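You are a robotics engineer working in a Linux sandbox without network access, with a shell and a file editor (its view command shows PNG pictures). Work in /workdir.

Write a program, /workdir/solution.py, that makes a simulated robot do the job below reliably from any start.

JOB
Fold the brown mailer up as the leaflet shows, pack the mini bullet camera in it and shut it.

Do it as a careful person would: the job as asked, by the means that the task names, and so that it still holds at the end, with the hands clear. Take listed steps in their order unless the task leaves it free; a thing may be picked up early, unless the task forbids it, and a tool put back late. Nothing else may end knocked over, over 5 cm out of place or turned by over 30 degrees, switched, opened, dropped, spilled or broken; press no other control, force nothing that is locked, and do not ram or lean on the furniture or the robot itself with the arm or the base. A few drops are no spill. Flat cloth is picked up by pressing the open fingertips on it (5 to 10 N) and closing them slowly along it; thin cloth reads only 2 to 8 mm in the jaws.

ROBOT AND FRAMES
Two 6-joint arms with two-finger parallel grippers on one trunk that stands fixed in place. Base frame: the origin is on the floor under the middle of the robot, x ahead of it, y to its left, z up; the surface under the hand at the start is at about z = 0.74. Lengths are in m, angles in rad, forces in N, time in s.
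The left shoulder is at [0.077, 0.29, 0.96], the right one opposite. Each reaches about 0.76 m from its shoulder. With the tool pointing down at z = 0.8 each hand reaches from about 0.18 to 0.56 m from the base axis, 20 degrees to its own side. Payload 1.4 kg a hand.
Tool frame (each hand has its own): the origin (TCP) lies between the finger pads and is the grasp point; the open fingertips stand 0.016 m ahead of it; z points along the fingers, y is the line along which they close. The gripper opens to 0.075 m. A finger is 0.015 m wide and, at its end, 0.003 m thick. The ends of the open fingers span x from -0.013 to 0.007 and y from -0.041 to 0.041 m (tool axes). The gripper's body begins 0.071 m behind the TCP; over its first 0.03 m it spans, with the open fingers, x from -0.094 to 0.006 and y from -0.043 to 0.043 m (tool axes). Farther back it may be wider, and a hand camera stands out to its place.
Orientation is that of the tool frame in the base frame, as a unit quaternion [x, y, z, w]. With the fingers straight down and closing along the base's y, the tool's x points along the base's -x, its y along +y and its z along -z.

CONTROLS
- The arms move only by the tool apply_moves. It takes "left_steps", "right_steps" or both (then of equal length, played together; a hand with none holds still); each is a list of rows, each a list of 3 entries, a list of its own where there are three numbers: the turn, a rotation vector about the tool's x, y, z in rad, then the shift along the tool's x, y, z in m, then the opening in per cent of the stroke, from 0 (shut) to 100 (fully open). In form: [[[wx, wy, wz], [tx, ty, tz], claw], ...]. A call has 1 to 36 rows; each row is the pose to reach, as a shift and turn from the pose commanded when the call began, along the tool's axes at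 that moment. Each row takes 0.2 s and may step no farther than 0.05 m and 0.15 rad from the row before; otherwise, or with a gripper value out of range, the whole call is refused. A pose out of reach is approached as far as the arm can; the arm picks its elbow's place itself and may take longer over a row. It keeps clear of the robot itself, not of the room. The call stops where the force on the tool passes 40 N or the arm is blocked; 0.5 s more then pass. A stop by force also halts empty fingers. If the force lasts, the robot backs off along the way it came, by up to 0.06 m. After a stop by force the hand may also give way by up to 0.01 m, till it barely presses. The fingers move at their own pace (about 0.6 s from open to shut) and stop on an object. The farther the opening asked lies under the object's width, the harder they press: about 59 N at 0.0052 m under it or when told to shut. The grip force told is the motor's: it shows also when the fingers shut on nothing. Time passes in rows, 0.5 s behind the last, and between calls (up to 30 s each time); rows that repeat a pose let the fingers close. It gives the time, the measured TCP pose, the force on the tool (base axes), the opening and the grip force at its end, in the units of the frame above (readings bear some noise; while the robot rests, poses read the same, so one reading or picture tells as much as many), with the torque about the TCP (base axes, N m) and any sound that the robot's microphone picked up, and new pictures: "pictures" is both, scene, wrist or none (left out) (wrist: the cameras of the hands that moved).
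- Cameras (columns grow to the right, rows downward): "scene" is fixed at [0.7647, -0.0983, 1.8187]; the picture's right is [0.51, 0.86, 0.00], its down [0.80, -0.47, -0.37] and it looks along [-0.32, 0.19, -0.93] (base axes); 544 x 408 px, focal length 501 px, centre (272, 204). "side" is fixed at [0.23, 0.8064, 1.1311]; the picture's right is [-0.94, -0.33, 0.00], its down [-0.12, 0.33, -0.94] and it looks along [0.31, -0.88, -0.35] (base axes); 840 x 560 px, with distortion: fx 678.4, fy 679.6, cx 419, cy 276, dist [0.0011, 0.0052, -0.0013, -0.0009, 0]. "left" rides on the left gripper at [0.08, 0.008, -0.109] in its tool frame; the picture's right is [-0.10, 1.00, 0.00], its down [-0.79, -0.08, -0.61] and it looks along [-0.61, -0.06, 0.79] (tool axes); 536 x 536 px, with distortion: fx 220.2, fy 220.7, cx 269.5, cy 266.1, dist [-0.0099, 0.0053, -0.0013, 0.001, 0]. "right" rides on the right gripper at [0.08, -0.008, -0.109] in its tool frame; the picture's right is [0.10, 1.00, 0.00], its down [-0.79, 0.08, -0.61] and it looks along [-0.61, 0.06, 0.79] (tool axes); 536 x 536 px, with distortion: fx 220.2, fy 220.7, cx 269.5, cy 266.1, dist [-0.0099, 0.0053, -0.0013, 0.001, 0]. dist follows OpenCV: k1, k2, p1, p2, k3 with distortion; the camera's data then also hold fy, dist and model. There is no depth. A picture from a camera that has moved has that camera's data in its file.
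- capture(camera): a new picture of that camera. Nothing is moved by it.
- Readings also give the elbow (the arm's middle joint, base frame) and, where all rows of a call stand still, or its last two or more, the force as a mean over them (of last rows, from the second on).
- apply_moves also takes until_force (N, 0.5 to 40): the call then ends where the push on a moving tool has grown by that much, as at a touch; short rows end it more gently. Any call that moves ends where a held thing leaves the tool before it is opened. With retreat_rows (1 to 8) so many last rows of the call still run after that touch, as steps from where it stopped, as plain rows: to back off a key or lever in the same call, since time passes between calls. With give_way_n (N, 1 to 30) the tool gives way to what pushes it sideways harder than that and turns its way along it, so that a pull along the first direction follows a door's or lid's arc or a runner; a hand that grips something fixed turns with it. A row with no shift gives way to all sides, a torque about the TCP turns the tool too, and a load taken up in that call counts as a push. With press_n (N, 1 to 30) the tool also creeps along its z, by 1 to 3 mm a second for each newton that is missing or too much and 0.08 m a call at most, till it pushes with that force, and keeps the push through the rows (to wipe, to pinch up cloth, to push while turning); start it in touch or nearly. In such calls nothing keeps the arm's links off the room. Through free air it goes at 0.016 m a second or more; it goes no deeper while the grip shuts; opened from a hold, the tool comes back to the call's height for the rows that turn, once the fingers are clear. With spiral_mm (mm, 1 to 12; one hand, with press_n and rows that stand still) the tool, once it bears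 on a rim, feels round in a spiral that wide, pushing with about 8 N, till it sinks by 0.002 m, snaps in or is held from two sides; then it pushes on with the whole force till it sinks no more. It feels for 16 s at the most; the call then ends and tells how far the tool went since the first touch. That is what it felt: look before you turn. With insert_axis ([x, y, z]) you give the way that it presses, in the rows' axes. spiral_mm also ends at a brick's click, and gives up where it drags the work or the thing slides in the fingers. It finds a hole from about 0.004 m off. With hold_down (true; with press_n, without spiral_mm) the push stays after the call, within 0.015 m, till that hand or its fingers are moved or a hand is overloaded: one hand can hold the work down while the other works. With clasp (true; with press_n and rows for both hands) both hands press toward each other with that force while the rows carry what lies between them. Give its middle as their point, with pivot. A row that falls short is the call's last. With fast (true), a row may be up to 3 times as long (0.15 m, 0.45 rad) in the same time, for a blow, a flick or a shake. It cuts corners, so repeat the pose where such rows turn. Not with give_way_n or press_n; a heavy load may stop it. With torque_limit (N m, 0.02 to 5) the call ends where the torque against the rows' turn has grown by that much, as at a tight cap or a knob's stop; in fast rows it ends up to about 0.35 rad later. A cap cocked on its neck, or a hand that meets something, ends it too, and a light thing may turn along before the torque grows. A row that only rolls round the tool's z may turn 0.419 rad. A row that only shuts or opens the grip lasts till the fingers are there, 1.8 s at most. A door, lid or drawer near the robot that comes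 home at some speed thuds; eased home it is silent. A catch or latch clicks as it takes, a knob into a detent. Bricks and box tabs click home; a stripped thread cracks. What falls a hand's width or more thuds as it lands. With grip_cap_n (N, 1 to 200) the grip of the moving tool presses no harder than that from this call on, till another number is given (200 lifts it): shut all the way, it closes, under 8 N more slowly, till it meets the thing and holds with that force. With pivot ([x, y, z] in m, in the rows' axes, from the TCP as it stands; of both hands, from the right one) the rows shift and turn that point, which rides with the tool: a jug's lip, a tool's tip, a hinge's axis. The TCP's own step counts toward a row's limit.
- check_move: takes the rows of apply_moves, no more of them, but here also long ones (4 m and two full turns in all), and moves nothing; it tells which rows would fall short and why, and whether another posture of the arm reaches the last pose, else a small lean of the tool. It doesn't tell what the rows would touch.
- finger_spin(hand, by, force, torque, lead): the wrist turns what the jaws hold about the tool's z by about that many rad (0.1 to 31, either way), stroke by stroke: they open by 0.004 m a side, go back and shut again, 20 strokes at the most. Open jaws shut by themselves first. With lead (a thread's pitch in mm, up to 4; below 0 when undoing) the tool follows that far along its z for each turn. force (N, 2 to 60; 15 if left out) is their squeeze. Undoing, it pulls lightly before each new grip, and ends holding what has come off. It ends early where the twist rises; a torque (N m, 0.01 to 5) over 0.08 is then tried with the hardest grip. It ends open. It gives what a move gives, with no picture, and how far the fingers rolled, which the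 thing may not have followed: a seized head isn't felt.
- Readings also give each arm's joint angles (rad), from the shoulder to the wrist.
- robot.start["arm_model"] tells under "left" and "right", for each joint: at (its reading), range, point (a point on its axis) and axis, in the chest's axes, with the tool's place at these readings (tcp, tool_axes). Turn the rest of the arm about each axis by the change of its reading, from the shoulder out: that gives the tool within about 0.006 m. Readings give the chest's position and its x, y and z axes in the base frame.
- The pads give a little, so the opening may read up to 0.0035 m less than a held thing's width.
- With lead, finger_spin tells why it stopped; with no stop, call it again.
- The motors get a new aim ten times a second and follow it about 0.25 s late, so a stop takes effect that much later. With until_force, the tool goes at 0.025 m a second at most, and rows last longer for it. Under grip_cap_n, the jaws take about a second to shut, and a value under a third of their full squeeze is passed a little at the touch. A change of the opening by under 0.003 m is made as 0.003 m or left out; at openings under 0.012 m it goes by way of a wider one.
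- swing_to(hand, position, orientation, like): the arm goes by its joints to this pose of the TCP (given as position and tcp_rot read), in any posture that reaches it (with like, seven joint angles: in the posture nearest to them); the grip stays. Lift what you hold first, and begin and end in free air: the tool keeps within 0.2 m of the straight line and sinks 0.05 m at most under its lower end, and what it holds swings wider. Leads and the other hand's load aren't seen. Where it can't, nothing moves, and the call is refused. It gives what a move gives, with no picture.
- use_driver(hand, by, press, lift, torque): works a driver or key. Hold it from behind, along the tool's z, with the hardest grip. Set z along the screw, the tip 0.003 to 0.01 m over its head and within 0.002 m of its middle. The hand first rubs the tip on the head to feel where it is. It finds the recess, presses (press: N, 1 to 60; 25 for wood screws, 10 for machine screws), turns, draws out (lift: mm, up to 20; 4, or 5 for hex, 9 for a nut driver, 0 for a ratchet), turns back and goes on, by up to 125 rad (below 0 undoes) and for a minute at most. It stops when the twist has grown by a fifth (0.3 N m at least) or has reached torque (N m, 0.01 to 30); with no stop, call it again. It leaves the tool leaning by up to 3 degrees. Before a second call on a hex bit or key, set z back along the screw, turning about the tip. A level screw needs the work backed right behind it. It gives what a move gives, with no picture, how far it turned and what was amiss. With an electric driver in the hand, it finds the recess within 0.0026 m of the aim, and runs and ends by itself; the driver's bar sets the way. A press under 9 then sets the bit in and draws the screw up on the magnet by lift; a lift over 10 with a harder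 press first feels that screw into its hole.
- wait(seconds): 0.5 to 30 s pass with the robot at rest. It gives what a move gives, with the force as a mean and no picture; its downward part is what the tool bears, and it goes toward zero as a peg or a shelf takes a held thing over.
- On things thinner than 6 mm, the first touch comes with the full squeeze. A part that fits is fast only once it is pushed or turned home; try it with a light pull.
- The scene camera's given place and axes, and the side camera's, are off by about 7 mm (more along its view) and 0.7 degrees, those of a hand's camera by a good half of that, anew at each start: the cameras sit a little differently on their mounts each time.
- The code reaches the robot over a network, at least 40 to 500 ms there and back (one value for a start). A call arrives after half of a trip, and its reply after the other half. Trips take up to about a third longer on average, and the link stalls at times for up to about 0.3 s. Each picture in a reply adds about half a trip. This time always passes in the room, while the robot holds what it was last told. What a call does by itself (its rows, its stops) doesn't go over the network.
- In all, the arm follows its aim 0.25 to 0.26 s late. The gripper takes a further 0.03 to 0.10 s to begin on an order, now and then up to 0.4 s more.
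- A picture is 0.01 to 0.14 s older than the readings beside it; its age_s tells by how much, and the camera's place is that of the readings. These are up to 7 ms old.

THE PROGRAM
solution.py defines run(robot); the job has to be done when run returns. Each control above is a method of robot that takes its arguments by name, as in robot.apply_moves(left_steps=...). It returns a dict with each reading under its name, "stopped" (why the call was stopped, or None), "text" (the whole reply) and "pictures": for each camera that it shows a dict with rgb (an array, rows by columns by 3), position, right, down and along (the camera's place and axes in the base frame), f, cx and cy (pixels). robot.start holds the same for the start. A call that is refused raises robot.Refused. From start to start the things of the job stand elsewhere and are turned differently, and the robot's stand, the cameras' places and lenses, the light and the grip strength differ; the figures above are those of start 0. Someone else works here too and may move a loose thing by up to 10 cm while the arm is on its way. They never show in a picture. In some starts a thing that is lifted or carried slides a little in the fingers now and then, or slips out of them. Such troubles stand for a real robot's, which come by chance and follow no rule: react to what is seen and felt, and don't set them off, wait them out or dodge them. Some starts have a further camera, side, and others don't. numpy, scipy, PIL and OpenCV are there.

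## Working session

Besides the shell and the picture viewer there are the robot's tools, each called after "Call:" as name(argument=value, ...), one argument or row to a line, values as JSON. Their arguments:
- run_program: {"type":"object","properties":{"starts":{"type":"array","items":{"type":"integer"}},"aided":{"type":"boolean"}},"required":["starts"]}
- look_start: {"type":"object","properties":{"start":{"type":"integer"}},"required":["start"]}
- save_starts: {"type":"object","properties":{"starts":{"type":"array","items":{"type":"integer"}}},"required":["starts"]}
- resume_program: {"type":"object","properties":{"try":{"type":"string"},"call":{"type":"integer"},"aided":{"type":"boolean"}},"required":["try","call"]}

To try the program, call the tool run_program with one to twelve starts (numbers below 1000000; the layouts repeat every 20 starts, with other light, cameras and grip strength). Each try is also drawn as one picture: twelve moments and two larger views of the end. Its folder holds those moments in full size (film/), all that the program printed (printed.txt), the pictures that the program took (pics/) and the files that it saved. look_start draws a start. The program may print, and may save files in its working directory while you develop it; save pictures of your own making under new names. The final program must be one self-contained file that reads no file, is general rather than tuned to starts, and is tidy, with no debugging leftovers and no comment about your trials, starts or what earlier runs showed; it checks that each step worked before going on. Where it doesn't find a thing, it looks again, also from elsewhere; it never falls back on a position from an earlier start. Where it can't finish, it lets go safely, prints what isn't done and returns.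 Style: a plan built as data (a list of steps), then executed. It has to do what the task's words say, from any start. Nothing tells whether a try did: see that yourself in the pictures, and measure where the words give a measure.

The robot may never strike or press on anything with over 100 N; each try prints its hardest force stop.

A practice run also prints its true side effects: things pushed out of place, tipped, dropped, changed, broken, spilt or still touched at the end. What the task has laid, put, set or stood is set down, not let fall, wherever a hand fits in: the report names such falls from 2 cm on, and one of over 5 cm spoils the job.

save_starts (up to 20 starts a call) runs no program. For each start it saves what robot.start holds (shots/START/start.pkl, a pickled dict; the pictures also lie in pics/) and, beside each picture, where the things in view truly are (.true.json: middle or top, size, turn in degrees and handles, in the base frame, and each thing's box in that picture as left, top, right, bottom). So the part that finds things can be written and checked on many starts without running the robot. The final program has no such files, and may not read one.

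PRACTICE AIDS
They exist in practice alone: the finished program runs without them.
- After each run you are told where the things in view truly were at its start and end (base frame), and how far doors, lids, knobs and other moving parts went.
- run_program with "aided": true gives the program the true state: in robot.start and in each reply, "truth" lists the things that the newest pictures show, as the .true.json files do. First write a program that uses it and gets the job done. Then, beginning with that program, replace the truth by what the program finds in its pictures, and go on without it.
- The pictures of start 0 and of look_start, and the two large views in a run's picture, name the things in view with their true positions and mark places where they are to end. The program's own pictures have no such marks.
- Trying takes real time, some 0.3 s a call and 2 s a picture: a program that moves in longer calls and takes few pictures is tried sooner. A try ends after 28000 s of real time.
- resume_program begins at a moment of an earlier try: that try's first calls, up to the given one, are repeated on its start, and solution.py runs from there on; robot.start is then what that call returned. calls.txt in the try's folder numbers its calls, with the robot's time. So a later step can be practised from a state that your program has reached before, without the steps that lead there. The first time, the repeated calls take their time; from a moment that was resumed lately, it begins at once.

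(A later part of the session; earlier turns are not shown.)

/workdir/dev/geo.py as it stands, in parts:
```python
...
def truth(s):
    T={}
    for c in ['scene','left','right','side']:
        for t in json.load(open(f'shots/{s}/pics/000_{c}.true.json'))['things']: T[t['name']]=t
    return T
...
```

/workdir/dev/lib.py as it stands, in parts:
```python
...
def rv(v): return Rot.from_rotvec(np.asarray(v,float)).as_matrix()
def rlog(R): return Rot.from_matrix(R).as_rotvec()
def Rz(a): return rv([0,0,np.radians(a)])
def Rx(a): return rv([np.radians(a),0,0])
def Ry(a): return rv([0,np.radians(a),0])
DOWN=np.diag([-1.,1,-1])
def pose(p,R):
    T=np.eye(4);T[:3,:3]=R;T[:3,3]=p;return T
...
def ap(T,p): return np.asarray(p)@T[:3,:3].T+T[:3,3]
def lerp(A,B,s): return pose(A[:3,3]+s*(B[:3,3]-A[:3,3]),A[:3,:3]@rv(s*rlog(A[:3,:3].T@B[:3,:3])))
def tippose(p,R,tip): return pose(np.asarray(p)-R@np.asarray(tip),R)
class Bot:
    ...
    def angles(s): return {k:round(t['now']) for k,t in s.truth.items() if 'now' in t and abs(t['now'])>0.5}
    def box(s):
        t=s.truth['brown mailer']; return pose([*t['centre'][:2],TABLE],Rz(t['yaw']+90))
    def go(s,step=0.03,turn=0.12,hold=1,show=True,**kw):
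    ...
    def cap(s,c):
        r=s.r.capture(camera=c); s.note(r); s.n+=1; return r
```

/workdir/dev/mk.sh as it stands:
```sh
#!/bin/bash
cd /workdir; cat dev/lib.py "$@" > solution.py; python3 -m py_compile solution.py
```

```bash
cd /workdir; ls runs/002_start0 runs/002_start0/*/; cat runs/002_start0/calls.txt | cut -c1-200 | head; grep -v "joint angles\|elbow\|chest\|torque" runs/002_start0/printed.txt | head -90
```

```text
runs/002_start0:
calls.txt
film
film.png
pics
printed.txt
solution.py

runs/002_start0/film/:
00_0s.png
01_4s.png
02_4s.png
03_10s.png
04_12s.png
05_17s.png
06_17s.png
07_23s.png
08_27s.png
09_28s.png
10_28s.png
11_30s.png

runs/002_start0/pics/:
000_left.json
000_left.png
000_right.json
000_right.png
000_scene.json
000_scene.png
000_side.json
000_side.png
001_left.json
001_left.png
001_right.json
001_right.png
001_scene.json
001_scene.png
002_left.json
002_left.png
006_left.json
006_left.png
006_scene.json
006_scene.png
007_side.json
007_side.png
023_right.json
023_right.png
023_scene.json
023_scene.png
024_right.json
024_right.png
024_scene.json
024_scene.png
1 3.6 s apply_moves
2 5.3 s apply_moves
3 8.2 s apply_moves
4 9.7 s apply_moves
5 11.5 s apply_moves
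6 11.8 s capture
7 13.3 s apply_moves
8 14.3 s apply_moves
9 15.3 s apply_moves
10 16.4 s apply_moves
[[ 0.9848 -0.1736  0.      0.401 ]
 [ 0.1736  0.9848  0.      0.1   ]
 [ 0.      0.      1.      0.74  ]
 [ 0.      0.      0.      1.    ]]
1 left t 3.6 p [0.3903 0.1292 0.8785] err [-5.5 -0.3  2.5] [-0.3  0.6 -0.8] F [-4.2, 0.9, 0.8] w 0.0
1 right t 3.6 p [ 0.447  -0.1471  0.8793] err [ 2.6 -0.9  3.3] [ 0.4 -0.9  0.4] F [0.9, 0.4, 0.3] w 0.0
t: 3.6
left_position: [0.3903, 0.1292, 0.8785]
left_tcp_rot: [-0.08, 0.997, -0.002, -0.005]
left_contact_force: [-4.2, 0.9, 0.8]
left_width: 0.0
left_grip_force: 42.5
right_position: [0.447, -0.1471, 0.8793]
right_tcp_rot: [-0.091, 0.996, 0.003, 0.008]
right_contact_force: [0.9, 0.4, 0.3]
right_width: 0.0
right_grip_force: 45.5
left joints allow a turn about the tool's z of: [2.793, -1.396]
right joints allow a turn about the tool's z of: [1.92, -2.269]
2 left t 5.3 p [0.395  0.1267 0.7946] err [-0.8 -2.8  8.6] [-0.8 -0.5 -0.8] F [0.5, -1.6, 1.2] w 0.0
STOP stopped in row 11 (left hand): the force on the tool changed by as much as was asked; the commanded pose now lies on the row's line, as far along as the tool got
3 left t 8.2 p [0.3978 0.1248 0.7586] err [0. 0. 0.] [0. 0. 0.] F [-1.1, 0.2, 0.6] w 0.0
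t: 8.2
left_position: [0.3978, 0.1248, 0.7586]
left_tcp_rot: [-0.08, 0.997, -0.008, 0.004]
left_contact_force: [-1.1, 0.2, 0.6]
left_width: 0.0
left_grip_force: 42.8
right_position: [0.4473, -0.1475, 0.8793]
right_tcp_rot: [-0.091, 0.996, 0.003, 0.008]
right_contact_force: [0.2, 0.0, -0.9]
right_width: 0.0
right_grip_force: 45.7
left joints allow a turn about the tool's z of: [2.793, -1.396]
stopped in row 11 (left hand): the force on the tool changed by as much as was asked; the commanded pose now lies on the row's line, as far along as the tool got
4 left t 9.7 p [0.3978 0.1248 0.7585] err [ 0.   0.  -0.1] [0. 0. 0.] F [0.1, -0.2, 0.8] w 0.0
t: 9.7
left_position: [0.3978, 0.1248, 0.7585]
left_tcp_rot: [-0.08, 0.997, -0.008, 0.004]
left_contact_force: [0.1, -0.2, 0.8]
left_mean force: [-0.32, -0.24, 1.07]
left_width: 0.0
left_grip_force: 43.4
right_position: [0.4473, -0.1475, 0.8793]
right_tcp_rot: [-0.091, 0.996, 0.003, 0.008]
right_contact_force: [0.1, -0.4, -0.1]
right_mean force: [-0.3, 0.06, 0.07]
right_width: 0.0
right_grip_force: 45.0
left joints allow a turn about the tool's z of: [2.793, -1.396]
5 left t 11.5 p [0.3978 0.1247 0.7579] err [ 0.  -0.1 -0.7] [0. 0. 0.] F [-0.9, 1.0, 7.0] w 0.0
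t: 11.5
left_position: [0.3978, 0.1247, 0.7579]
left_tcp_rot: [-0.08, 0.997, -0.008, 0.004]
left_contact_force: [-0.9, 1.0, 7.0]
left_mean force: [-1.12, 0.45, 5.1]
left_still pressing with: 8
left_width: 0.0
left_grip_force: 42.7
right_position: [0.4473, -0.1475, 0.8793]
right_tcp_rot: [-0.091, 0.996, 0.003, 0.008]
right_contact_force: [-0.3, -0.5, -0.1]
right_mean force: [-0.34, 0.0, 0.05]
right_width: 0.0
right_grip_force: 45.7
left joints allow a turn about the tool's z of: [2.793, -1.396]
taken dict_keys(['stopped', 'text', 'taken', 'truth', 'pictures'])
7 right t 13.3 p [ 0.4482 -0.1459  0.795 ] err [3.8 0.3 9. ] [ 0.7 -1.2  0.4] F [0.1, -0.4, 0.3] w 0.0
8 right t 14.3 p [ 0.4493 -0.1452  0.7855] err [4.9 1.  9.5] [ 0.7 -1.2  0.4] F [1.5, -0.2, 0.4] w 0.0
9 right t 15.3 p [ 0.4499 -0.1456  0.7818] err [5.5 0.6 9.8] [ 0.7 -1.2  0.4] F [-0.3, 0.1, 0.8] w 0.0
10 right t 16.4 p [ 0.4496 -0.1451  0.7776] err [5.2 1.1 9.6] [ 0.7 -1.3  0.4] F [0.8, 0.0, 1.5] w 0.0
11 right t 17.4 p [ 0.4499 -0.1456  0.7743] err [ 5.5  0.6 10.3] [ 0.6 -1.2  0.3] F [0.3, -0.7, 1.5] w 0.0
12 right t 18.4 p [ 0.4503 -0.146   0.7709] err [ 5.9  0.2 10.9] [ 0.7 -1.3  0.3] F [0.2, 0.5, 1.1] w 0.0
13 right t 19.5 p [ 0.4502 -0.1461  0.7665] err [ 5.8  0.1 10.5] [ 0.7 -1.2  0.3] F [-0.9, -0.3, 0.6] w 0.0
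14 right t 20.5 p [ 0.4503 -0.1453  0.7618] err [5.9 0.9 9.8] [ 0.6 -1.1  0.3] F [-0.1, 0.2, 1.1] w 0.0
15 right t 21.6 p [ 0.451  -0.1452  0.7577] err [6.6 1.  9.7] [ 0.6 -1.2  0.3] F [1.1, 0.4, 2.2] w 0.0
16 right t 22.6 p [ 0.4513 -0.1447  0.7563] err [ 6.9  1.5 12.3] [ 0.6 -1.3  0.4] F [-1.6, -0.3, 2.7] w 0.0
17 right t 23.6 p [ 0.4512 -0.1446  0.7562] err [ 6.8  1.6 16.2] [ 0.6 -1.3  0.4] F [1.5, 1.0, 5.1] w 0.0
18 right t 24.6 p [ 0.4512 -0.1456  0.756 ] err [ 6.8  0.6 20. ] [ 0.6 -1.3  0.3] F [0.5, 0.6, 6.4] w 0.0
19 right t 25.7 p [ 0.4513 -0.1458  0.7558] err [ 6.9  0.4 23.8] [ 0.7 -1.3  0.2] F [0.8, 0.8, 7.2] w 0.0
20 right t 26.9 p [ 0.4453 -0.1481  0.7709] err [ 0.9 -1.9 -5.1] [ 0.2 -0.1  0.3] F [2.0, 0.8, -0.5] w 0.0
21 right t 28.5 p [ 0.445  -0.1493  0.8488] err [ 0.6 -3.1 -7.2] [0.1 0.  0.3] F [0.0, -0.4, -1.5] w 0.0
22 left t 30.3 p [0.3916 0.1287 0.847 ] err [ -4.2  -0.8 -29. ] [ 0.   0.8 -0.4] F [-0.4, -0.3, -0.6] w 0.0
```

View /workdir/runs/002_start0/film.png

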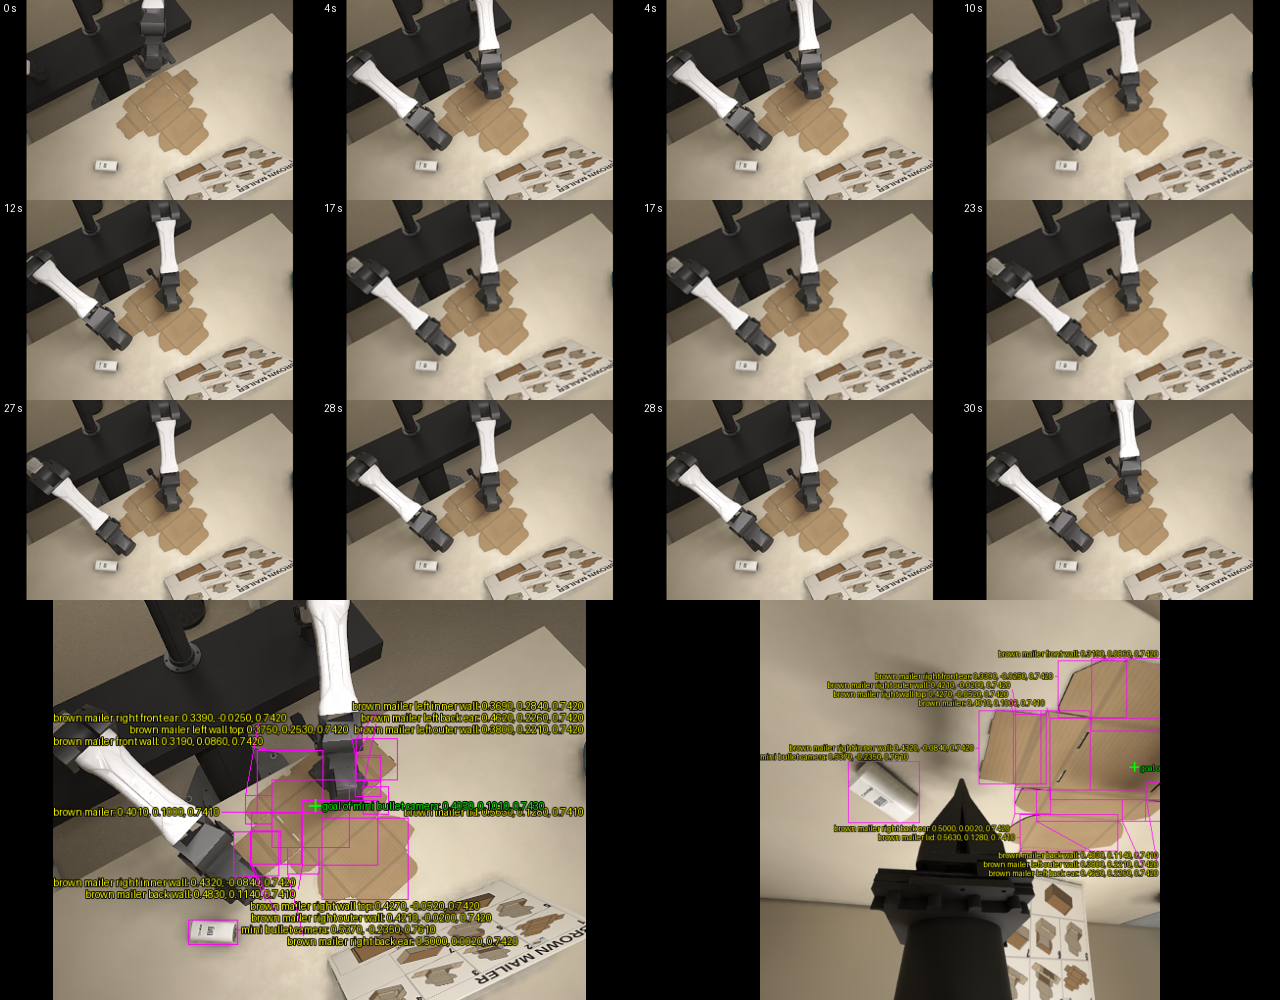

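```bash
cd /workdir; cat > dev/mont.py <<'E'
import sys
from PIL import Image, ImageDraw
def mont(files,out,cols=3,scale=1.0,gamma=0.8):
    ims=[]
    for f in files:
        im=Image.open(f).convert('RGB').point(lambda v:255*(v/255)**gamma)
        if scale!=1: im=im.resize((int(im.width*scale),int(im.height*scale)),Image.LANCZOS)
        ImageDraw.Draw(im).text((4,4),f.split('/')[-1],fill=(255,255,0)); ims.append(im)
    w=max(i.width for i in ims);h=max(i.height for i in ims)
    cols=min(cols,len(ims))
    W=Image.new('RGB',(w*cols,h*((len(ims)+cols-1)//cols)))
    for i,im in enumerate(ims): W.paste(im,((i%cols)*w,(i//cols)*h))
    W.save(out)
if __name__=='__main__': mont(sys.argv[3:],'/workdir/dev/m.png',int(sys.argv[1]),float(sys.argv[2]))
E
cd runs/002_start0/pics; python3 /workdir/dev/mont.py 3 1 001_left.png 001_right.png 002_left.png 006_left.png 023_right.png 007_side.png
```

```text
(no output)
```

View /workdir/dev/m.png

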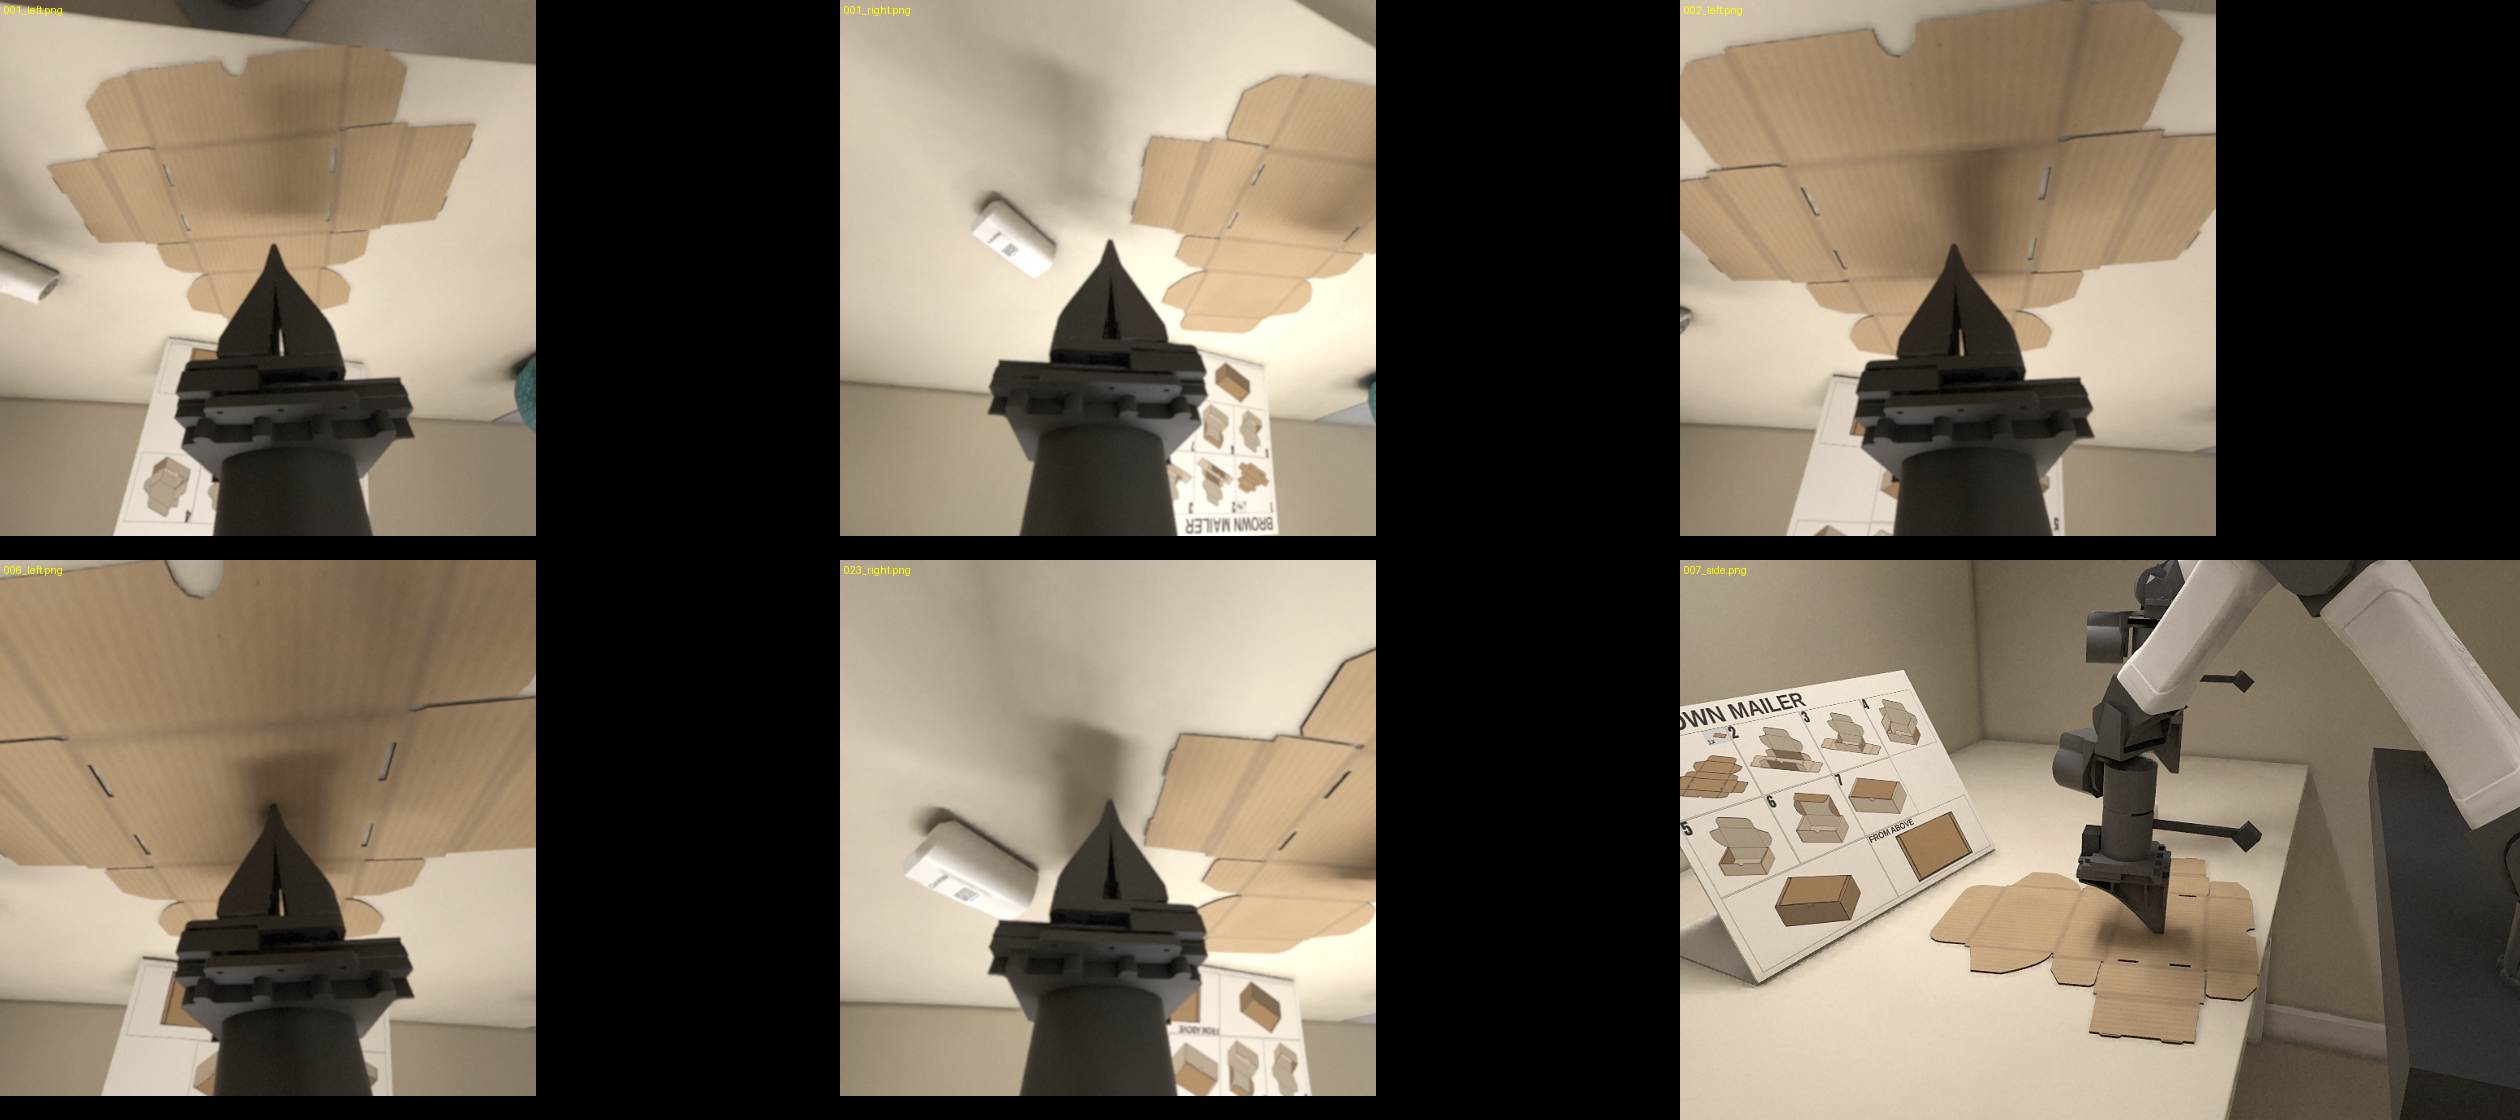

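```bash
cd /workdir; cat > dev/e2.py <<'E'
def run(robot):
    b=Bot(robot); B=b.box()
    def P(u,v,z,yaw=0,R=np.eye(3)): return B@tippose([u,v,z],R@Rz(yaw)@DOWN,[0,0,.016])
    b.go(left=(P(0,.06,.12),0),right=(P(0,-.24,.12,0,Rx(25)),0))
    b.go(left=P(0,.06,-.03),right=P(0,-.24,.02,0,Rx(25)))
    b.go(right=P(0,-.24,-.014,0,Rx(25)),step=.01,pictures='wrist')
    def look():
        b.cap('side'); print(b.angles(),b.truth['brown mailer']['centre'])
    for v,z in [(-.21,-.01),(-.19,-.005),(-.185,.008),(-.18,.02),(-.17,.03),(-.15,.04),(-.12,.04),(-.10,.04),(-.08,.04),(-.06,.04),(-.2,.04)]:
        b.go(right=P(0,v,z,0,Rx(25)),step=.006,pictures='wrist'); print(b.angles())
    look()
    robot.wait(seconds=10)
    look()
E
dev/mk.sh dev/e2.py
```

```text
(no output)
```

Call:
run_program(
  starts=[0],
  aided=true,
)

```text
start 0: the program ran to its end; ended at 41 s after 17 calls; force stops 0; side effects: mailer is still touched; picture: runs/003_start0/film.png
truly, at the start (base frame, m): brown mailer middle [0.401, 0.1, 0.741], turned -80.0 degrees; mini bullet camera middle [0.537, -0.235, 0.761], turned 145.0 degrees; brown mailer inside top [0.405, 0.101, 0.743], turned -80.0 degrees; brown mailer front wall middle [0.319, 0.086, 0.741], turned to 0.0 degrees (shut 90.0, open 0.0); brown mailer left front ear middle [0.301, 0.199, 0.741], turned to -0.0 degrees (shut 90.0, open 0.0); brown mailer left outer wall middle [0.38, 0.221, 0.741], turned to -0.0 degrees (shut 90.0, open 0.0); brown mailer right front ear middle [0.339, -0.025, 0.741], turned to -0.0 degrees (shut 90.0, open 0.0); brown mailer left wall top middle [0.375, 0.253, 0.741], turned to 0.0 degrees (shut 90.0, open 0.0); brown mailer back wall middle [0.483, 0.114, 0.741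], turned to -0.0 degrees (shut 90.0, open 0.0); brown mailer left inner wall middle [0.369, 0.284, 0.741], turned to 0.0 degrees (shut 90.0, open 0.0); brown mailer right outer wall middle [0.421, -0.02, 0.741], turned to -0.0 degrees (shut 90.0, open 0.0); brown mailer left back ear middle [0.462, 0.226, 0.741], turned to 0.0 degrees (shut 90.0, open 0.0); brown mailer right wall top middle [0.427, -0.052, 0.741], turned to 0.0 degrees (shut 90.0, open 0.0); brown mailer right back ear middle [0.5, 0.002, 0.741], turned to 0.0 degrees (shut 90.0, open 0.0); brown mailer right inner wall middle [0.432, -0.084, 0.741], turned to 0.0 degrees (shut 90.0, open 0.0); brown mailer lid middle [0.563, 0.128, 0.741], turned to -0.0 degrees (shut 90.0, open 0.0)
truly, at the end (base frame, m): brown mailer middle [0.401, 0.1, 0.741], turned -80.0 degrees; mini bullet camera middle [0.537, -0.235, 0.761], turned 145.0 degrees; brown mailer inside top [0.405, 0.101, 0.743], turned -80.0 degrees; brown mailer right inner wall middle [0.433, -0.084, 0.742], turned to 0.0 degrees (shut 90.0, open 0.0); brown mailer right wall top middle [0.427, -0.052, 0.742], turned to -0.0 degrees (shut 90.0, open 0.0); brown mailer left outer wall middle [0.381, 0.221, 0.742], turned to 0.0 degrees (shut 90.0, open 0.0); brown mailer right outer wall middle [0.422, -0.02, 0.742], turned to 0.0 degrees (shut 90.0, open 0.0); brown mailer front wall middle [0.32, 0.087, 0.742], turned to 0.0 degrees (shut 90.0, open 0.0); brown mailer back wall middle [0.483, 0.114, 0.741], turned to 0.0 degrees (shut 90.0, open 0.0); brown mailer left back ear middle [0.463, 0.226, 0.742], turned to 0.0 degrees (shut 90.0, open 0.0); brown mailer left front ear middle [0.302, 0.199, 0.742], turned to 0.0 degrees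 (shut 90.0, open 0.0); brown mailer left wall top middle [0.375, 0.253, 0.742], turned to -0.0 degrees (shut 90.0, open 0.0); brown mailer right back ear middle [0.501, 0.002, 0.742], turned to 0.0 degrees (shut 90.0, open 0.0); brown mailer right front ear middle [0.34, -0.025, 0.742], turned to 0.0 degrees (shut 90.0, open 0.0); brown mailer left inner wall middle [0.37, 0.284, 0.742], turned to -0.0 degrees (shut 90.0, open 0.0); brown mailer lid middle [0.563, 0.128, 0.741], turned to -0.0 degrees (shut 90.0, open 0.0)
truly, parts that move: brown mailer front wall turns from 90 (shut) to 0 (open) degrees: 0 at the start, 0 to 0 on the way, 0 at the end; brown mailer left front ear turns from 90 (shut) to 0 (open) degrees: -0 at the start, -0 to -0 on the way, 0 at the end; brown mailer left outer wall turns from 90 (shut) to 0 (open) degrees: -0 at the start, -0 to -0 on the way, 0 at the end; brown mailer right front ear turns from 90 (shut) to 0 (open) degrees: -0 at the start, -0 to -0 on the way, 0 at the end; brown mailer left wall top turns from 90 (shut) to 0 (open) degrees: 0 at the start, 0 to 0 on the way, -0 at the end; brown mailer back wall turns from 90 (shut) to 0 (open) degrees: -0 at the start, -0 to -0 on the way, 0 at the end; brown mailer left inner wall turns from 90 (shut) to 0 (open) degrees: 0 at the start, 0 to 0 on the way, -0 at the end; brown mailer right outer wall turns from 90 (shut) to 0 (open) degrees: -0 at the start, -0 to -0 on the way, 0 at the end
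1 left t 3.6 p [0.3863 0.1577 0.8791] err [-4.3 -1.4  3.1] [-0.2  0.4 -0.2] F [-3.1, 0.2, 1.1] w 0.0
1 right t 3.6 p [ 0.4421 -0.1465  0.8772] err [-1.7 -3.5  2.7] [-0.3  0.3  0.2] F [0.2, 0.3, 0.3] w 0.0
2 left t 5.5 p [0.3928 0.1557 0.7574] err [ 2.2 -3.4 31.4] [-0.9 -0.4 -0. ] F [-3.9, 1.8, 17.3] w 0.0
2 right t 5.5 p [ 0.4456 -0.1448  0.7806] err [ 1.8 -1.8  6.1] [-0.1 -0.6  0.1] F [0.0, 0.0, 1.1] w 0.0
3 right t 7.1 p [ 0.446  -0.145   0.7537] err [ 2.2 -2.  13.2] [-0.  -0.5  0. ] F [-0.4, -0.9, 4.9] w 0.0
4 right t 9.2 p [ 0.4453 -0.125   0.7545] err [  6.7 -11.5  10. ] [-1.4 -1.1 -0.4] F [0.4, -2.5, 3.3] w 0.0
{}
5 right t 10.9 p [ 0.4423 -0.1131  0.7549] err [  7.1 -19.3   5.4] [-1.8 -0.7 -1.1] F [0.4, -5.4, 3.9] w 0.0
{}
6 right t 12.4 p [ 0.4423 -0.1128  0.7555] err [  8. -24.  -7.] [-3.2 -1.1 -0.8] F [0.7, -6.7, -0.8] w 0.0
{}
7 right t 13.9 p [ 0.4259 -0.0924  0.7622] err [ -7.5  -8.5 -12.3] [-1.8  1.6  0.7] F [0.6, 0.7, -0.6] w 0.0
{}
8 right t 15.4 p [ 0.4293 -0.0795  0.7732] err [ -2.4  -5.4 -11.3] [-1.2  0.7  0.1] F [-0.9, 0.6, -1.4] w 0.0
{}
9 right t 17.1 p [ 0.4258 -0.0599  0.783 ] err [ -2.4  -5.5 -11.5] [-0.8  0.6  0.3] F [0.4, -0.3, -1.5] w 0.0
{}
10 right t 19.0 p [ 0.4228 -0.0276  0.7941] err [-0.2 -2.8 -0.4] [-0.1 -0.   0.2] F [-1.6, -2.2, -0.5] w 0.0
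{}
11 right t 20.7 p [ 0.4222 -0.0057  0.7997] err [ 2.7 -0.6  5.2] [ 0.6 -0.6  0.2] F [-2.8, -1.6, 0.5] w 0.0
{}
12 right t 22.4 p [0.4173 0.0138 0.799 ] err [ 1.2 -0.8  4.5] [ 0.8 -0.3  0.3] F [-1.8, -1.5, 0.3] w 0.0
{}
13 right t 24.1 p [0.415  0.034  0.7988] err [ 2.4 -0.3  4.3] [ 1.  -0.6  0.3] F [-3.8, -2.0, -0.3] w 0.0
{}
14 right t 29.8 p [ 0.4392 -0.104   0.786 ] err [ 2.3 -0.4 -8.5] [-0.8  0.2 -0.4] F [3.6, 1.4, -1.0] w 0.0
{}
{} [0.401, 0.1, 0.741]
{} [0.401, 0.1, 0.741]
```

```bash
cd /workdir; cat >> dev/lib.py <<'E'
# ---- kinematics (own convention: 6 joints, readings without the dummy)
ZERO=np.array([0,0,np.pi/2,np.pi/2,np.pi/2,0])
LO=np.array([-2.583,-1.535,.035,-1.535,.035,-2.059]);HI=np.array([3.019,2.059,3.054,1.535,3.106,2.059])
def chain(h):
    s=1 if h=='left' else -1
    P=np.array([[.06,.3,.919],[.08,.3,.96],[.08,.3,1.224],[.325,.3,1.284],[.3645,.3,1.21],[.325,.3,1.1747]])*[1,s,1]
    A=np.array([[0,0,-s],[0,1,0],[0,1,0],[0,1,0],[s,0,0],[0,0,s]],float)
    return P,A,pose([.281,.3*s,1.0437],DOWN)
CH={h:chain(h) for h in('left','right')}
def axrot(a,t):
    K=np.array([[0,-a[2],a[1]],[a[2],0,-a[0]],[-a[1],a[0],0]]); return np.eye(3)+np.sin(t)*K+(1-np.cos(t))*K@K
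def fk(h,q,jac=False,links=False):
    P,A,T0=CH[h]; T=np.eye(4); ax=[];pt=[];L=[]
    for p,a,t in zip(P,A,np.asarray(q)-ZERO):
        ax.append(T[:3,:3]@a);pt.append(ap(T,p)); R=axrot(a,t); T=T@pose(p-R@p,R); L.append(T)
    T=T@T0
    if links: return T,L
    if not jac: return T
    ax=np.array(ax); return T,np.vstack([np.cross(ax,T[:3,3]-np.array(pt)).T,ax.T])
def ik(h,T,q):
    q=np.array(q,float)
    for _ in range(40):
        C,J=fk(h,q,True); e=np.r_[T[:3,3]-C[:3,3],rlog(T[:3,:3]@C[:3,:3].T)]
        if np.abs(e).max()<1e-6: break
        d=np.linalg.solve(J.T@J+1e-6*np.eye(6),J.T@e); q+=d*min(1,.3/np.abs(d).max())
    return q
def joints(r,h): return np.delete(np.array(r[h+'_joint angles']),2)
E
cat > dev/e3.py <<'E'
def run(robot):
    b=Bot(robot); B=b.box(); rng=np.random.default_rng(0); L=[]
    def P(u,v,z,yaw=0,R=np.eye(3)): return B@tippose([u,v,z],R@Rz(yaw)@DOWN,[0,0,.016])
    for h,o,sg in(('left','right',1),('right','left',-1)):
        b.go(show=False,**{o:(pose([.3,-.38*sg,.98],DOWN),0)})
        for i in range(14):
            y0=-35 if sg>0 else 35
            T=P(rng.uniform(-.06,.08),rng.uniform(-.1,.1),rng.uniform(.04,.12),y0+rng.uniform(-70,70),Rx(rng.uniform(-25,25))@Ry(rng.uniform(-30,10)))
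            for k in range(3):
                if k: T=T@pose(rng.normal(0,.006,3),rv(rng.normal(0,.02,3)))
                prev=b.cmd[h]
                r=b.go(show=False,pictures='wrist' if k==0 else None,**{h:(T,0)})
                L.append((h,prev,T,r))
    pickle.dump((robot.start,L),open('log.pkl','wb'))
E
dev/mk.sh dev/e3.py
```

```text
(no output)
```

Call:
run_program(
  starts=[0,4],
  aided=true,
)

```text
start 0: the program ran to its end; ended at 143 s after 86 calls; force stops 0; side effects: none; picture: runs/004_start0/film.png
truly, at the start (base frame, m): brown mailer middle [0.401, 0.1, 0.741], turned -80.0 degrees; mini bullet camera middle [0.537, -0.235, 0.761], turned 145.0 degrees; brown mailer inside top [0.405, 0.101, 0.743], turned -80.0 degrees; brown mailer front wall middle [0.319, 0.086, 0.741], turned to 0.0 degrees (shut 90.0, open 0.0); brown mailer left front ear middle [0.301, 0.199, 0.741], turned to -0.0 degrees (shut 90.0, open 0.0); brown mailer left outer wall middle [0.38, 0.221, 0.741], turned to -0.0 degrees (shut 90.0, open 0.0); brown mailer right front ear middle [0.339, -0.025, 0.741], turned to -0.0 degrees (shut 90.0, open 0.0); brown mailer left wall top middle [0.375, 0.253, 0.741], turned to 0.0 degrees (shut 90.0, open 0.0); brown mailer back wall middle [0.483, 0.114, 0.741], turned to -0.0 degrees (shut 90.0, open 0.0); brown mailer left inner wall middle [0.369, 0.284, 0.741], turned to 0.0 degrees (shut 90.0, open 0.0); brown mailer right outer wall middle [0.421, -0.02, 0.741], turned to -0.0 degrees (shut 90.0, open 0.0); brown mailer left back ear middle [0.462, 0.226, 0.741], turned to 0.0 degrees (shut 90.0, open 0.0); brown mailer right wall top middle [0.427, -0.052, 0.741], turned to 0.0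 degrees (shut 90.0, open 0.0); brown mailer right back ear middle [0.5, 0.002, 0.741], turned to 0.0 degrees (shut 90.0, open 0.0); brown mailer right inner wall middle [0.432, -0.084, 0.741], turned to 0.0 degrees (shut 90.0, open 0.0); brown mailer lid middle [0.563, 0.128, 0.741], turned to -0.0 degrees (shut 90.0, open 0.0)
truly, at the end (base frame, m): brown mailer middle [0.401, 0.1, 0.741], turned -80.0 degrees; mini bullet camera middle [0.537, -0.235, 0.761], turned 145.0 degrees; brown mailer inside top [0.405, 0.101, 0.743], turned -80.0 degrees; brown mailer front wall middle [0.319, 0.086, 0.741], turned to 0.0 degrees (shut 90.0, open 0.0); brown mailer left front ear middle [0.301, 0.199, 0.741], turned to -0.0 degrees (shut 90.0, open 0.0); brown mailer right front ear middle [0.339, -0.025, 0.741], turned to -0.0 degrees (shut 90.0, open 0.0); brown mailer left outer wall middle [0.38, 0.221, 0.741], turned to -0.0 degrees (shut 90.0, open 0.0); brown mailer back wall middle [0.483, 0.114, 0.741], turned to -0.0 degrees (shut 90.0, open 0.0); brown mailer right outer wall middle [0.421, -0.02, 0.741], turned to -0.0 degrees (shut 90.0, open 0.0); brown mailer left wall top middle [0.375, 0.253, 0.741], turned to 0.0 degrees (shut 90.0, open 0.0); brown mailer right wall top middle [0.427, -0.052, 0.741], turned to 0.0 degrees (shut 90.0, open 0.0); brown mailer left back ear middle [0.462, 0.226, 0.741], turned to 0.0 degrees (shut 90.0, open 0.0); brown mailer right back ear middle [0.5, 0.002, 0.741], turned to 0.0 degrees (shut 90.0, open 0.0); brown mailer left inner wall middle [0.369, 0.284, 0.741], turned to 0.0 degrees (shut 90.0, open 0.0); brown mailer right inner wall middle [0.432, -0.084, 0.741], turned to 0.0 degrees (shut 90.0, open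 0.0); brown mailer lid middle [0.563, 0.128, 0.741], turned to -0.0 degrees (shut 90.0, open 0.0)
truly, parts that move: brown mailer front wall turns from 90 (shut) to 0 (open) degrees: 0 at the start, 0 to 0 on the way, 0 at the end; brown mailer left front ear turns from 90 (shut) to 0 (open) degrees: -0 at the start, -0 to -0 on the way, -0 at the end; brown mailer left outer wall turns from 90 (shut) to 0 (open) degrees: -0 at the start, -0 to -0 on the way, -0 at the end; brown mailer right front ear turns from 90 (shut) to 0 (open) degrees: -0 at the start, -0 to -0 on the way, -0 at the end; brown mailer left wall top turns from 90 (shut) to 0 (open) degrees: 0 at the start, 0 to 0 on the way, 0 at the end; brown mailer back wall turns from 90 (shut) to 0 (open) degrees: -0 at the start, -0 to -0 on the way, -0 at the end; brown mailer left inner wall turns from 90 (shut) to 0 (open) degrees: 0 at the start, 0 to 0 on the way, 0 at the end; brown mailer right outer wall turns from 90 (shut) to 0 (open) degrees: -0 at the start, -0 to -0 on the way, -0 at the end

start 4: the program ran to its end; ended at 142 s after 86 calls; force stops 0; side effects: none; picture: runs/004_start4/film.png
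truly, at the start (base frame, m): brown mailer middle [0.336, 0.168, 0.741], turned -78.0 degrees; mini bullet camera middle [0.474, -0.111, 0.761], turned 84.0 degrees; brown mailer inside top [0.34, 0.169, 0.743], turned -78.0 degrees; brown mailer left outer wall middle [0.31, 0.288, 0.741], turned to -0.0 degrees (shut 90.0, open 0.0); brown mailer back wall middle [0.417, 0.185, 0.741], turned to -0.0 degrees (shut 90.0, open 0.0); brown mailer front wall middle [0.255, 0.15, 0.741], turned to 0.0 degrees (shut 90.0, open 0.0); brown mailer left back ear middle [0.392, 0.296, 0.741], turned to 0.0 degrees (shut 90.0, open 0.0); brown mailer left wall top middle [0.303, 0.319, 0.741], turned to 0.0 degrees (shut 90.0, open 0.0); brown mailer left front ear middle [0.232, 0.262, 0.741], turned to -0.0 degrees (shut 90.0, open 0.0); brown mailer left inner wall middle [0.296, 0.35, 0.741], turned to 0.0 degrees (shut 90.0, open 0.0); brown mailer lid middle [0.496, 0.202, 0.741], turned to -0.0 degrees (shut 90.0, open 0.0); brown mailer left lid wing middle [0.475, 0.303, 0.741], turned to 0.0 degrees (shut 90.0, open 0.0); brown mailer right outer wall middle [0.362, 0.048, 0.741], turned to -0.0 degrees (shut 90.0, open 0.0); brown mailer right back ear middle [0.439, 0.074, 0.741], turned to 0.0 degrees (shut 90.0, open 0.0); brown mailer right front ear middle [0.28, 0.04, 0.741], turned to -0.0 degrees (shut 90.0, open 0.0); brown mailer right wall top middle [0.368, 0.016, 0.741], turned to 0.0 degrees (shut 90.0, open 0.0)
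truly, at the end (base frame, m): brown mailer middle [0.336, 0.168, 0.741], turned -78.0 degrees; mini bullet camera middle [0.474, -0.111, 0.761], turned 84.0 degrees; brown mailer inside top [0.34, 0.169, 0.743], turned -78.0 degrees; brown mailer right inner wall middle [0.375, -0.015, 0.741], turned to 0.0 degrees (shut 90.0, open 0.0); brown mailer right wall top middle [0.368, 0.016, 0.741], turned to 0.0 degrees (shut 90.0, open 0.0); brown mailer right front ear middle [0.28, 0.04, 0.741], turned to -0.0 degrees (shut 90.0, open 0.0); brown mailer right outer wall middle [0.362, 0.048, 0.741], turned to -0.0 degrees (shut 90.0, open 0.0); brown mailer right back ear middle [0.439, 0.074, 0.741], turned to 0.0 degrees (shut 90.0, open 0.0); brown mailer left inner wall middle [0.296, 0.35, 0.741], turned to 0.0 degrees (shut 90.0, open 0.0); brown mailer left wall top middle [0.303, 0.319, 0.741], turned to 0.0 degrees (shut 90.0, open 0.0); brown mailer left outer wall middle [0.31, 0.288, 0.741], turned to -0.0 degrees (shut 90.0, open 0.0); brown mailer front wall middle [0.255, 0.15, 0.741], turned to 0.0 degrees (shut 90.0, open 0.0); brown mailer left back ear middle [0.392, 0.296, 0.741], turned to 0.0 degrees (shut 90.0, open 0.0); brown mailer left front ear middle [0.232, 0.262, 0.741], turned to -0.0 degrees (shut 90.0, open 0.0); brown mailer left lid wing middle [0.475, 0.303, 0.741], turned to 0.0 degrees (shut 90.0, open 0.0); brown mailer right lid wing middle [0.519, 0.102, 0.741], turned to 0.0 degrees (shut 90.0, open 0.0)
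truly, parts that move: brown mailer left outer wall turns from 90 (shut) to 0 (open) degrees: -0 at the start, -0 to -0 on the way, -0 at the end; brown mailer back wall turns from 90 (shut) to 0 (open) degrees: -0 at the start, -0 to -0 on the way, -0 at the end; brown mailer front wall turns from 90 (shut) to 0 (open) degrees: 0 at the start, 0 to 0 on the way, 0 at the end; brown mailer left back ear turns from 90 (shut) to 0 (open) degrees: 0 at the start, 0 to 0 on the way, 0 at the end; brown mailer left wall top turns from 90 (shut) to 0 (open) degrees: 0 at the start, 0 to 0 on the way, 0 at the end; brown mailer left front ear turns from 90 (shut) to 0 (open) degrees: -0 at the start, -0 to -0 on the way, -0 at the end; brown mailer left inner wall turns from 90 (shut) to 0 (open) degrees: 0 at the start, 0 to 0 on the way, 0 at the end; brown mailer lid turns from 90 (shut) to 0 (open) degrees: -0 at the start, -0 to -0 on the way, -0 at the end
```

```bash
cd /workdir; cat > dev/a3.py <<'E'
import sys; sys.path.insert(0,'/workdir/dev')
from lib import *
for s in (0,4):
    st,L=pickle.load(open(f'runs/004_start{s}/log.pkl','rb'))
    for hh in('left','right'):
        pq=None;D=[]
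        for h,prev,T,r in L:
            if h!=hh: continue
            q=joints(r,h); qc=ik(h,T,q); qp=ik(h,prev,q if pq is None else pq); ql=ik(h,lerp(prev,T,.9),qc)
            F=fk(h,q)
            if pq is not None:
                D.append((q-qc,q-pq,qc-ql))
                if s==0 and hh=='left' and len(D)<16: print('fk',np.round((F[:3,3]-r[h+'_position'])*1000,1),'e',np.round((q-qc)*1000).astype(int),'mv',np.round((q-pq)*1000).astype(int))
            pq=q
        D=np.array(D)
        for j in range(6):
            m=np.abs(D[:,1,j])>.004; up=m&(D[:,2,j]>0)&(D[:,1,j]>0); dn=m&(D[:,2,j]<0)&(D[:,1,j]<0)
            print(s,hh,j,'up %.1f+-%.1f  dn %.1f+-%.1f  range %.0f %.0f'%tuple(1000*x for x in(np.median(D[up,0,j]),D[up,0,j].std(),np.median(D[dn,0,j]),D[dn,0,j].std(),D[:,0,j].min(),D[:,0,j].max())))
E
python3 dev/a3.py
```

```text
fk [-0.2 -0.2 -0.2] e [ -17 -185  271  -93  -51  269] mv [ -5 -30  98 -58  14 -12]
fk [0.2 0.1 0.2] e [ -29 -384  600 -273  -45  253] mv [  12   19 -135   51    1   12]
fk [-0.  -0.4  0.2] e [ 29 -87  73  38  -6 315] mv [  94 -406  859 -536   93  332]
fk [0.3 0.2 0. ] e [ 35 -87  53  45   4 323] mv [  3 -40  28 -21  19  -2]
fk [-0.1 -0.2  0.3] e [  28 -110   70   28    9  320] mv [  2   1 -26  14  -2   0]
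fk [-0.   0.1  0.1] e [ 110 -166  117  107   76  384] mv [-145 -508  474 -159  149  388]
fk [-0.6 -0.1 -0.2] e [ 111 -172  121  101   65  407] mv [ -8  -3  11   9   3 -20]
fk [ 0.2 -0.2 -0.2] e [ 121 -174  123  128   67  415] mv [-11 -33  54  -9  21 -28]
fk [-0.4  0.1 -0.4] e [  85 -116   20  140  180  327] mv [ 173  143  -19 -462   68 1276]
fk [-0.2 -0.3  0. ] e [  82 -120   46  122  181  324] mv [ -5  51 -35   0   0   4]
fk [ 0.   0.1 -0.1] e [  71 -112   33  126  161  330] mv [ 7 24 -9 26 12 17]
fk [ 0.3 -0.2 -0.2] e [  28 -299  356 -132  -37  308] mv [ -384    82  -209   645  -448 -1265]
fk [-0.  -0.2 -0. ] e [  19 -329  403 -161  -35  303] mv [-35   7  -9   4 -30 -18]
fk [-0.2 -0.3 -0.3] e [  12 -334  416 -177  -42  300] mv [  7   7 -35  35 -19 -15]
fk [ 0.3 -0.2 -0.2] e [ -31 -421  655 -246  -93  235] mv [ -94  316 -319  188  290 1040]
0 left 0 up 21.6+-44.0  dn 47.9+-54.1  range -31 141
0 left 1 up -257.0+-121.4  dn -209.1+-118.6  range -421 63
0 left 2 up 122.4+-175.1  dn 359.7+-158.5  range -182 655
0 left 3 up -130.8+-127.4  dn 56.7+-131.3  range -273 354
0 left 4 up 13.3+-83.4  dn 33.2+-87.8  range -98 270
0 left 5 up 314.5+-41.0  dn 344.0+-69.7  range 235 494
0 right 0 up 34.5+-115.3  dn 17.3+-113.6  range -19 370
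0 right 1 up -111.0+-216.9  dn -85.5+-188.1  range -682 60
0 right 2 up 131.9+-291.4  dn 175.6+-364.9  range 0 1200
0 right 3 up -112.0+-256.2  dn -426.7+-377.9  range -1065 80
0 right 4 up 0.3+-245.0  dn 13.8+-195.6  range -85 815
0 right 5 up 222.6+-316.9  dn 234.2+-522.7  range -29 1335
4 left 0 up -4.6+-1.8  dn 3.2+-2.7  range -9 9
4 left 1 up -10.8+-2.3  dn 15.0+-4.0  range -15 21
4 left 2 up -7.5+-4.4  dn 9.9+-3.7  range -15 16
4 left 3 up -9.7+-3.5  dn 8.1+-4.8  range -19 17
4 left 4 up -9.2+-2.6  dn 9.4+-2.3  range -14 15
4 left 5 up -6.9+-2.9  dn 4.1+-2.2  range -12 9
4 right 0 up -472.3+-167.0  dn -499.2+-251.4  range -733 -2
4 right 1 up -381.8+-316.6  dn -670.1+-182.4  range -846 290
4 right 2 up 1576.5+-208.8  dn 778.3+-703.7  range -610 1800
4 right 3 up -485.1+-415.6  dn -542.7+-193.2  range -1141 580
4 right 4 up -265.3+-177.6  dn -592.9+-302.1  range -875 15
4 right 5 up 1296.9+-330.8  dn 1070.9+-472.5  range -19 1693
```

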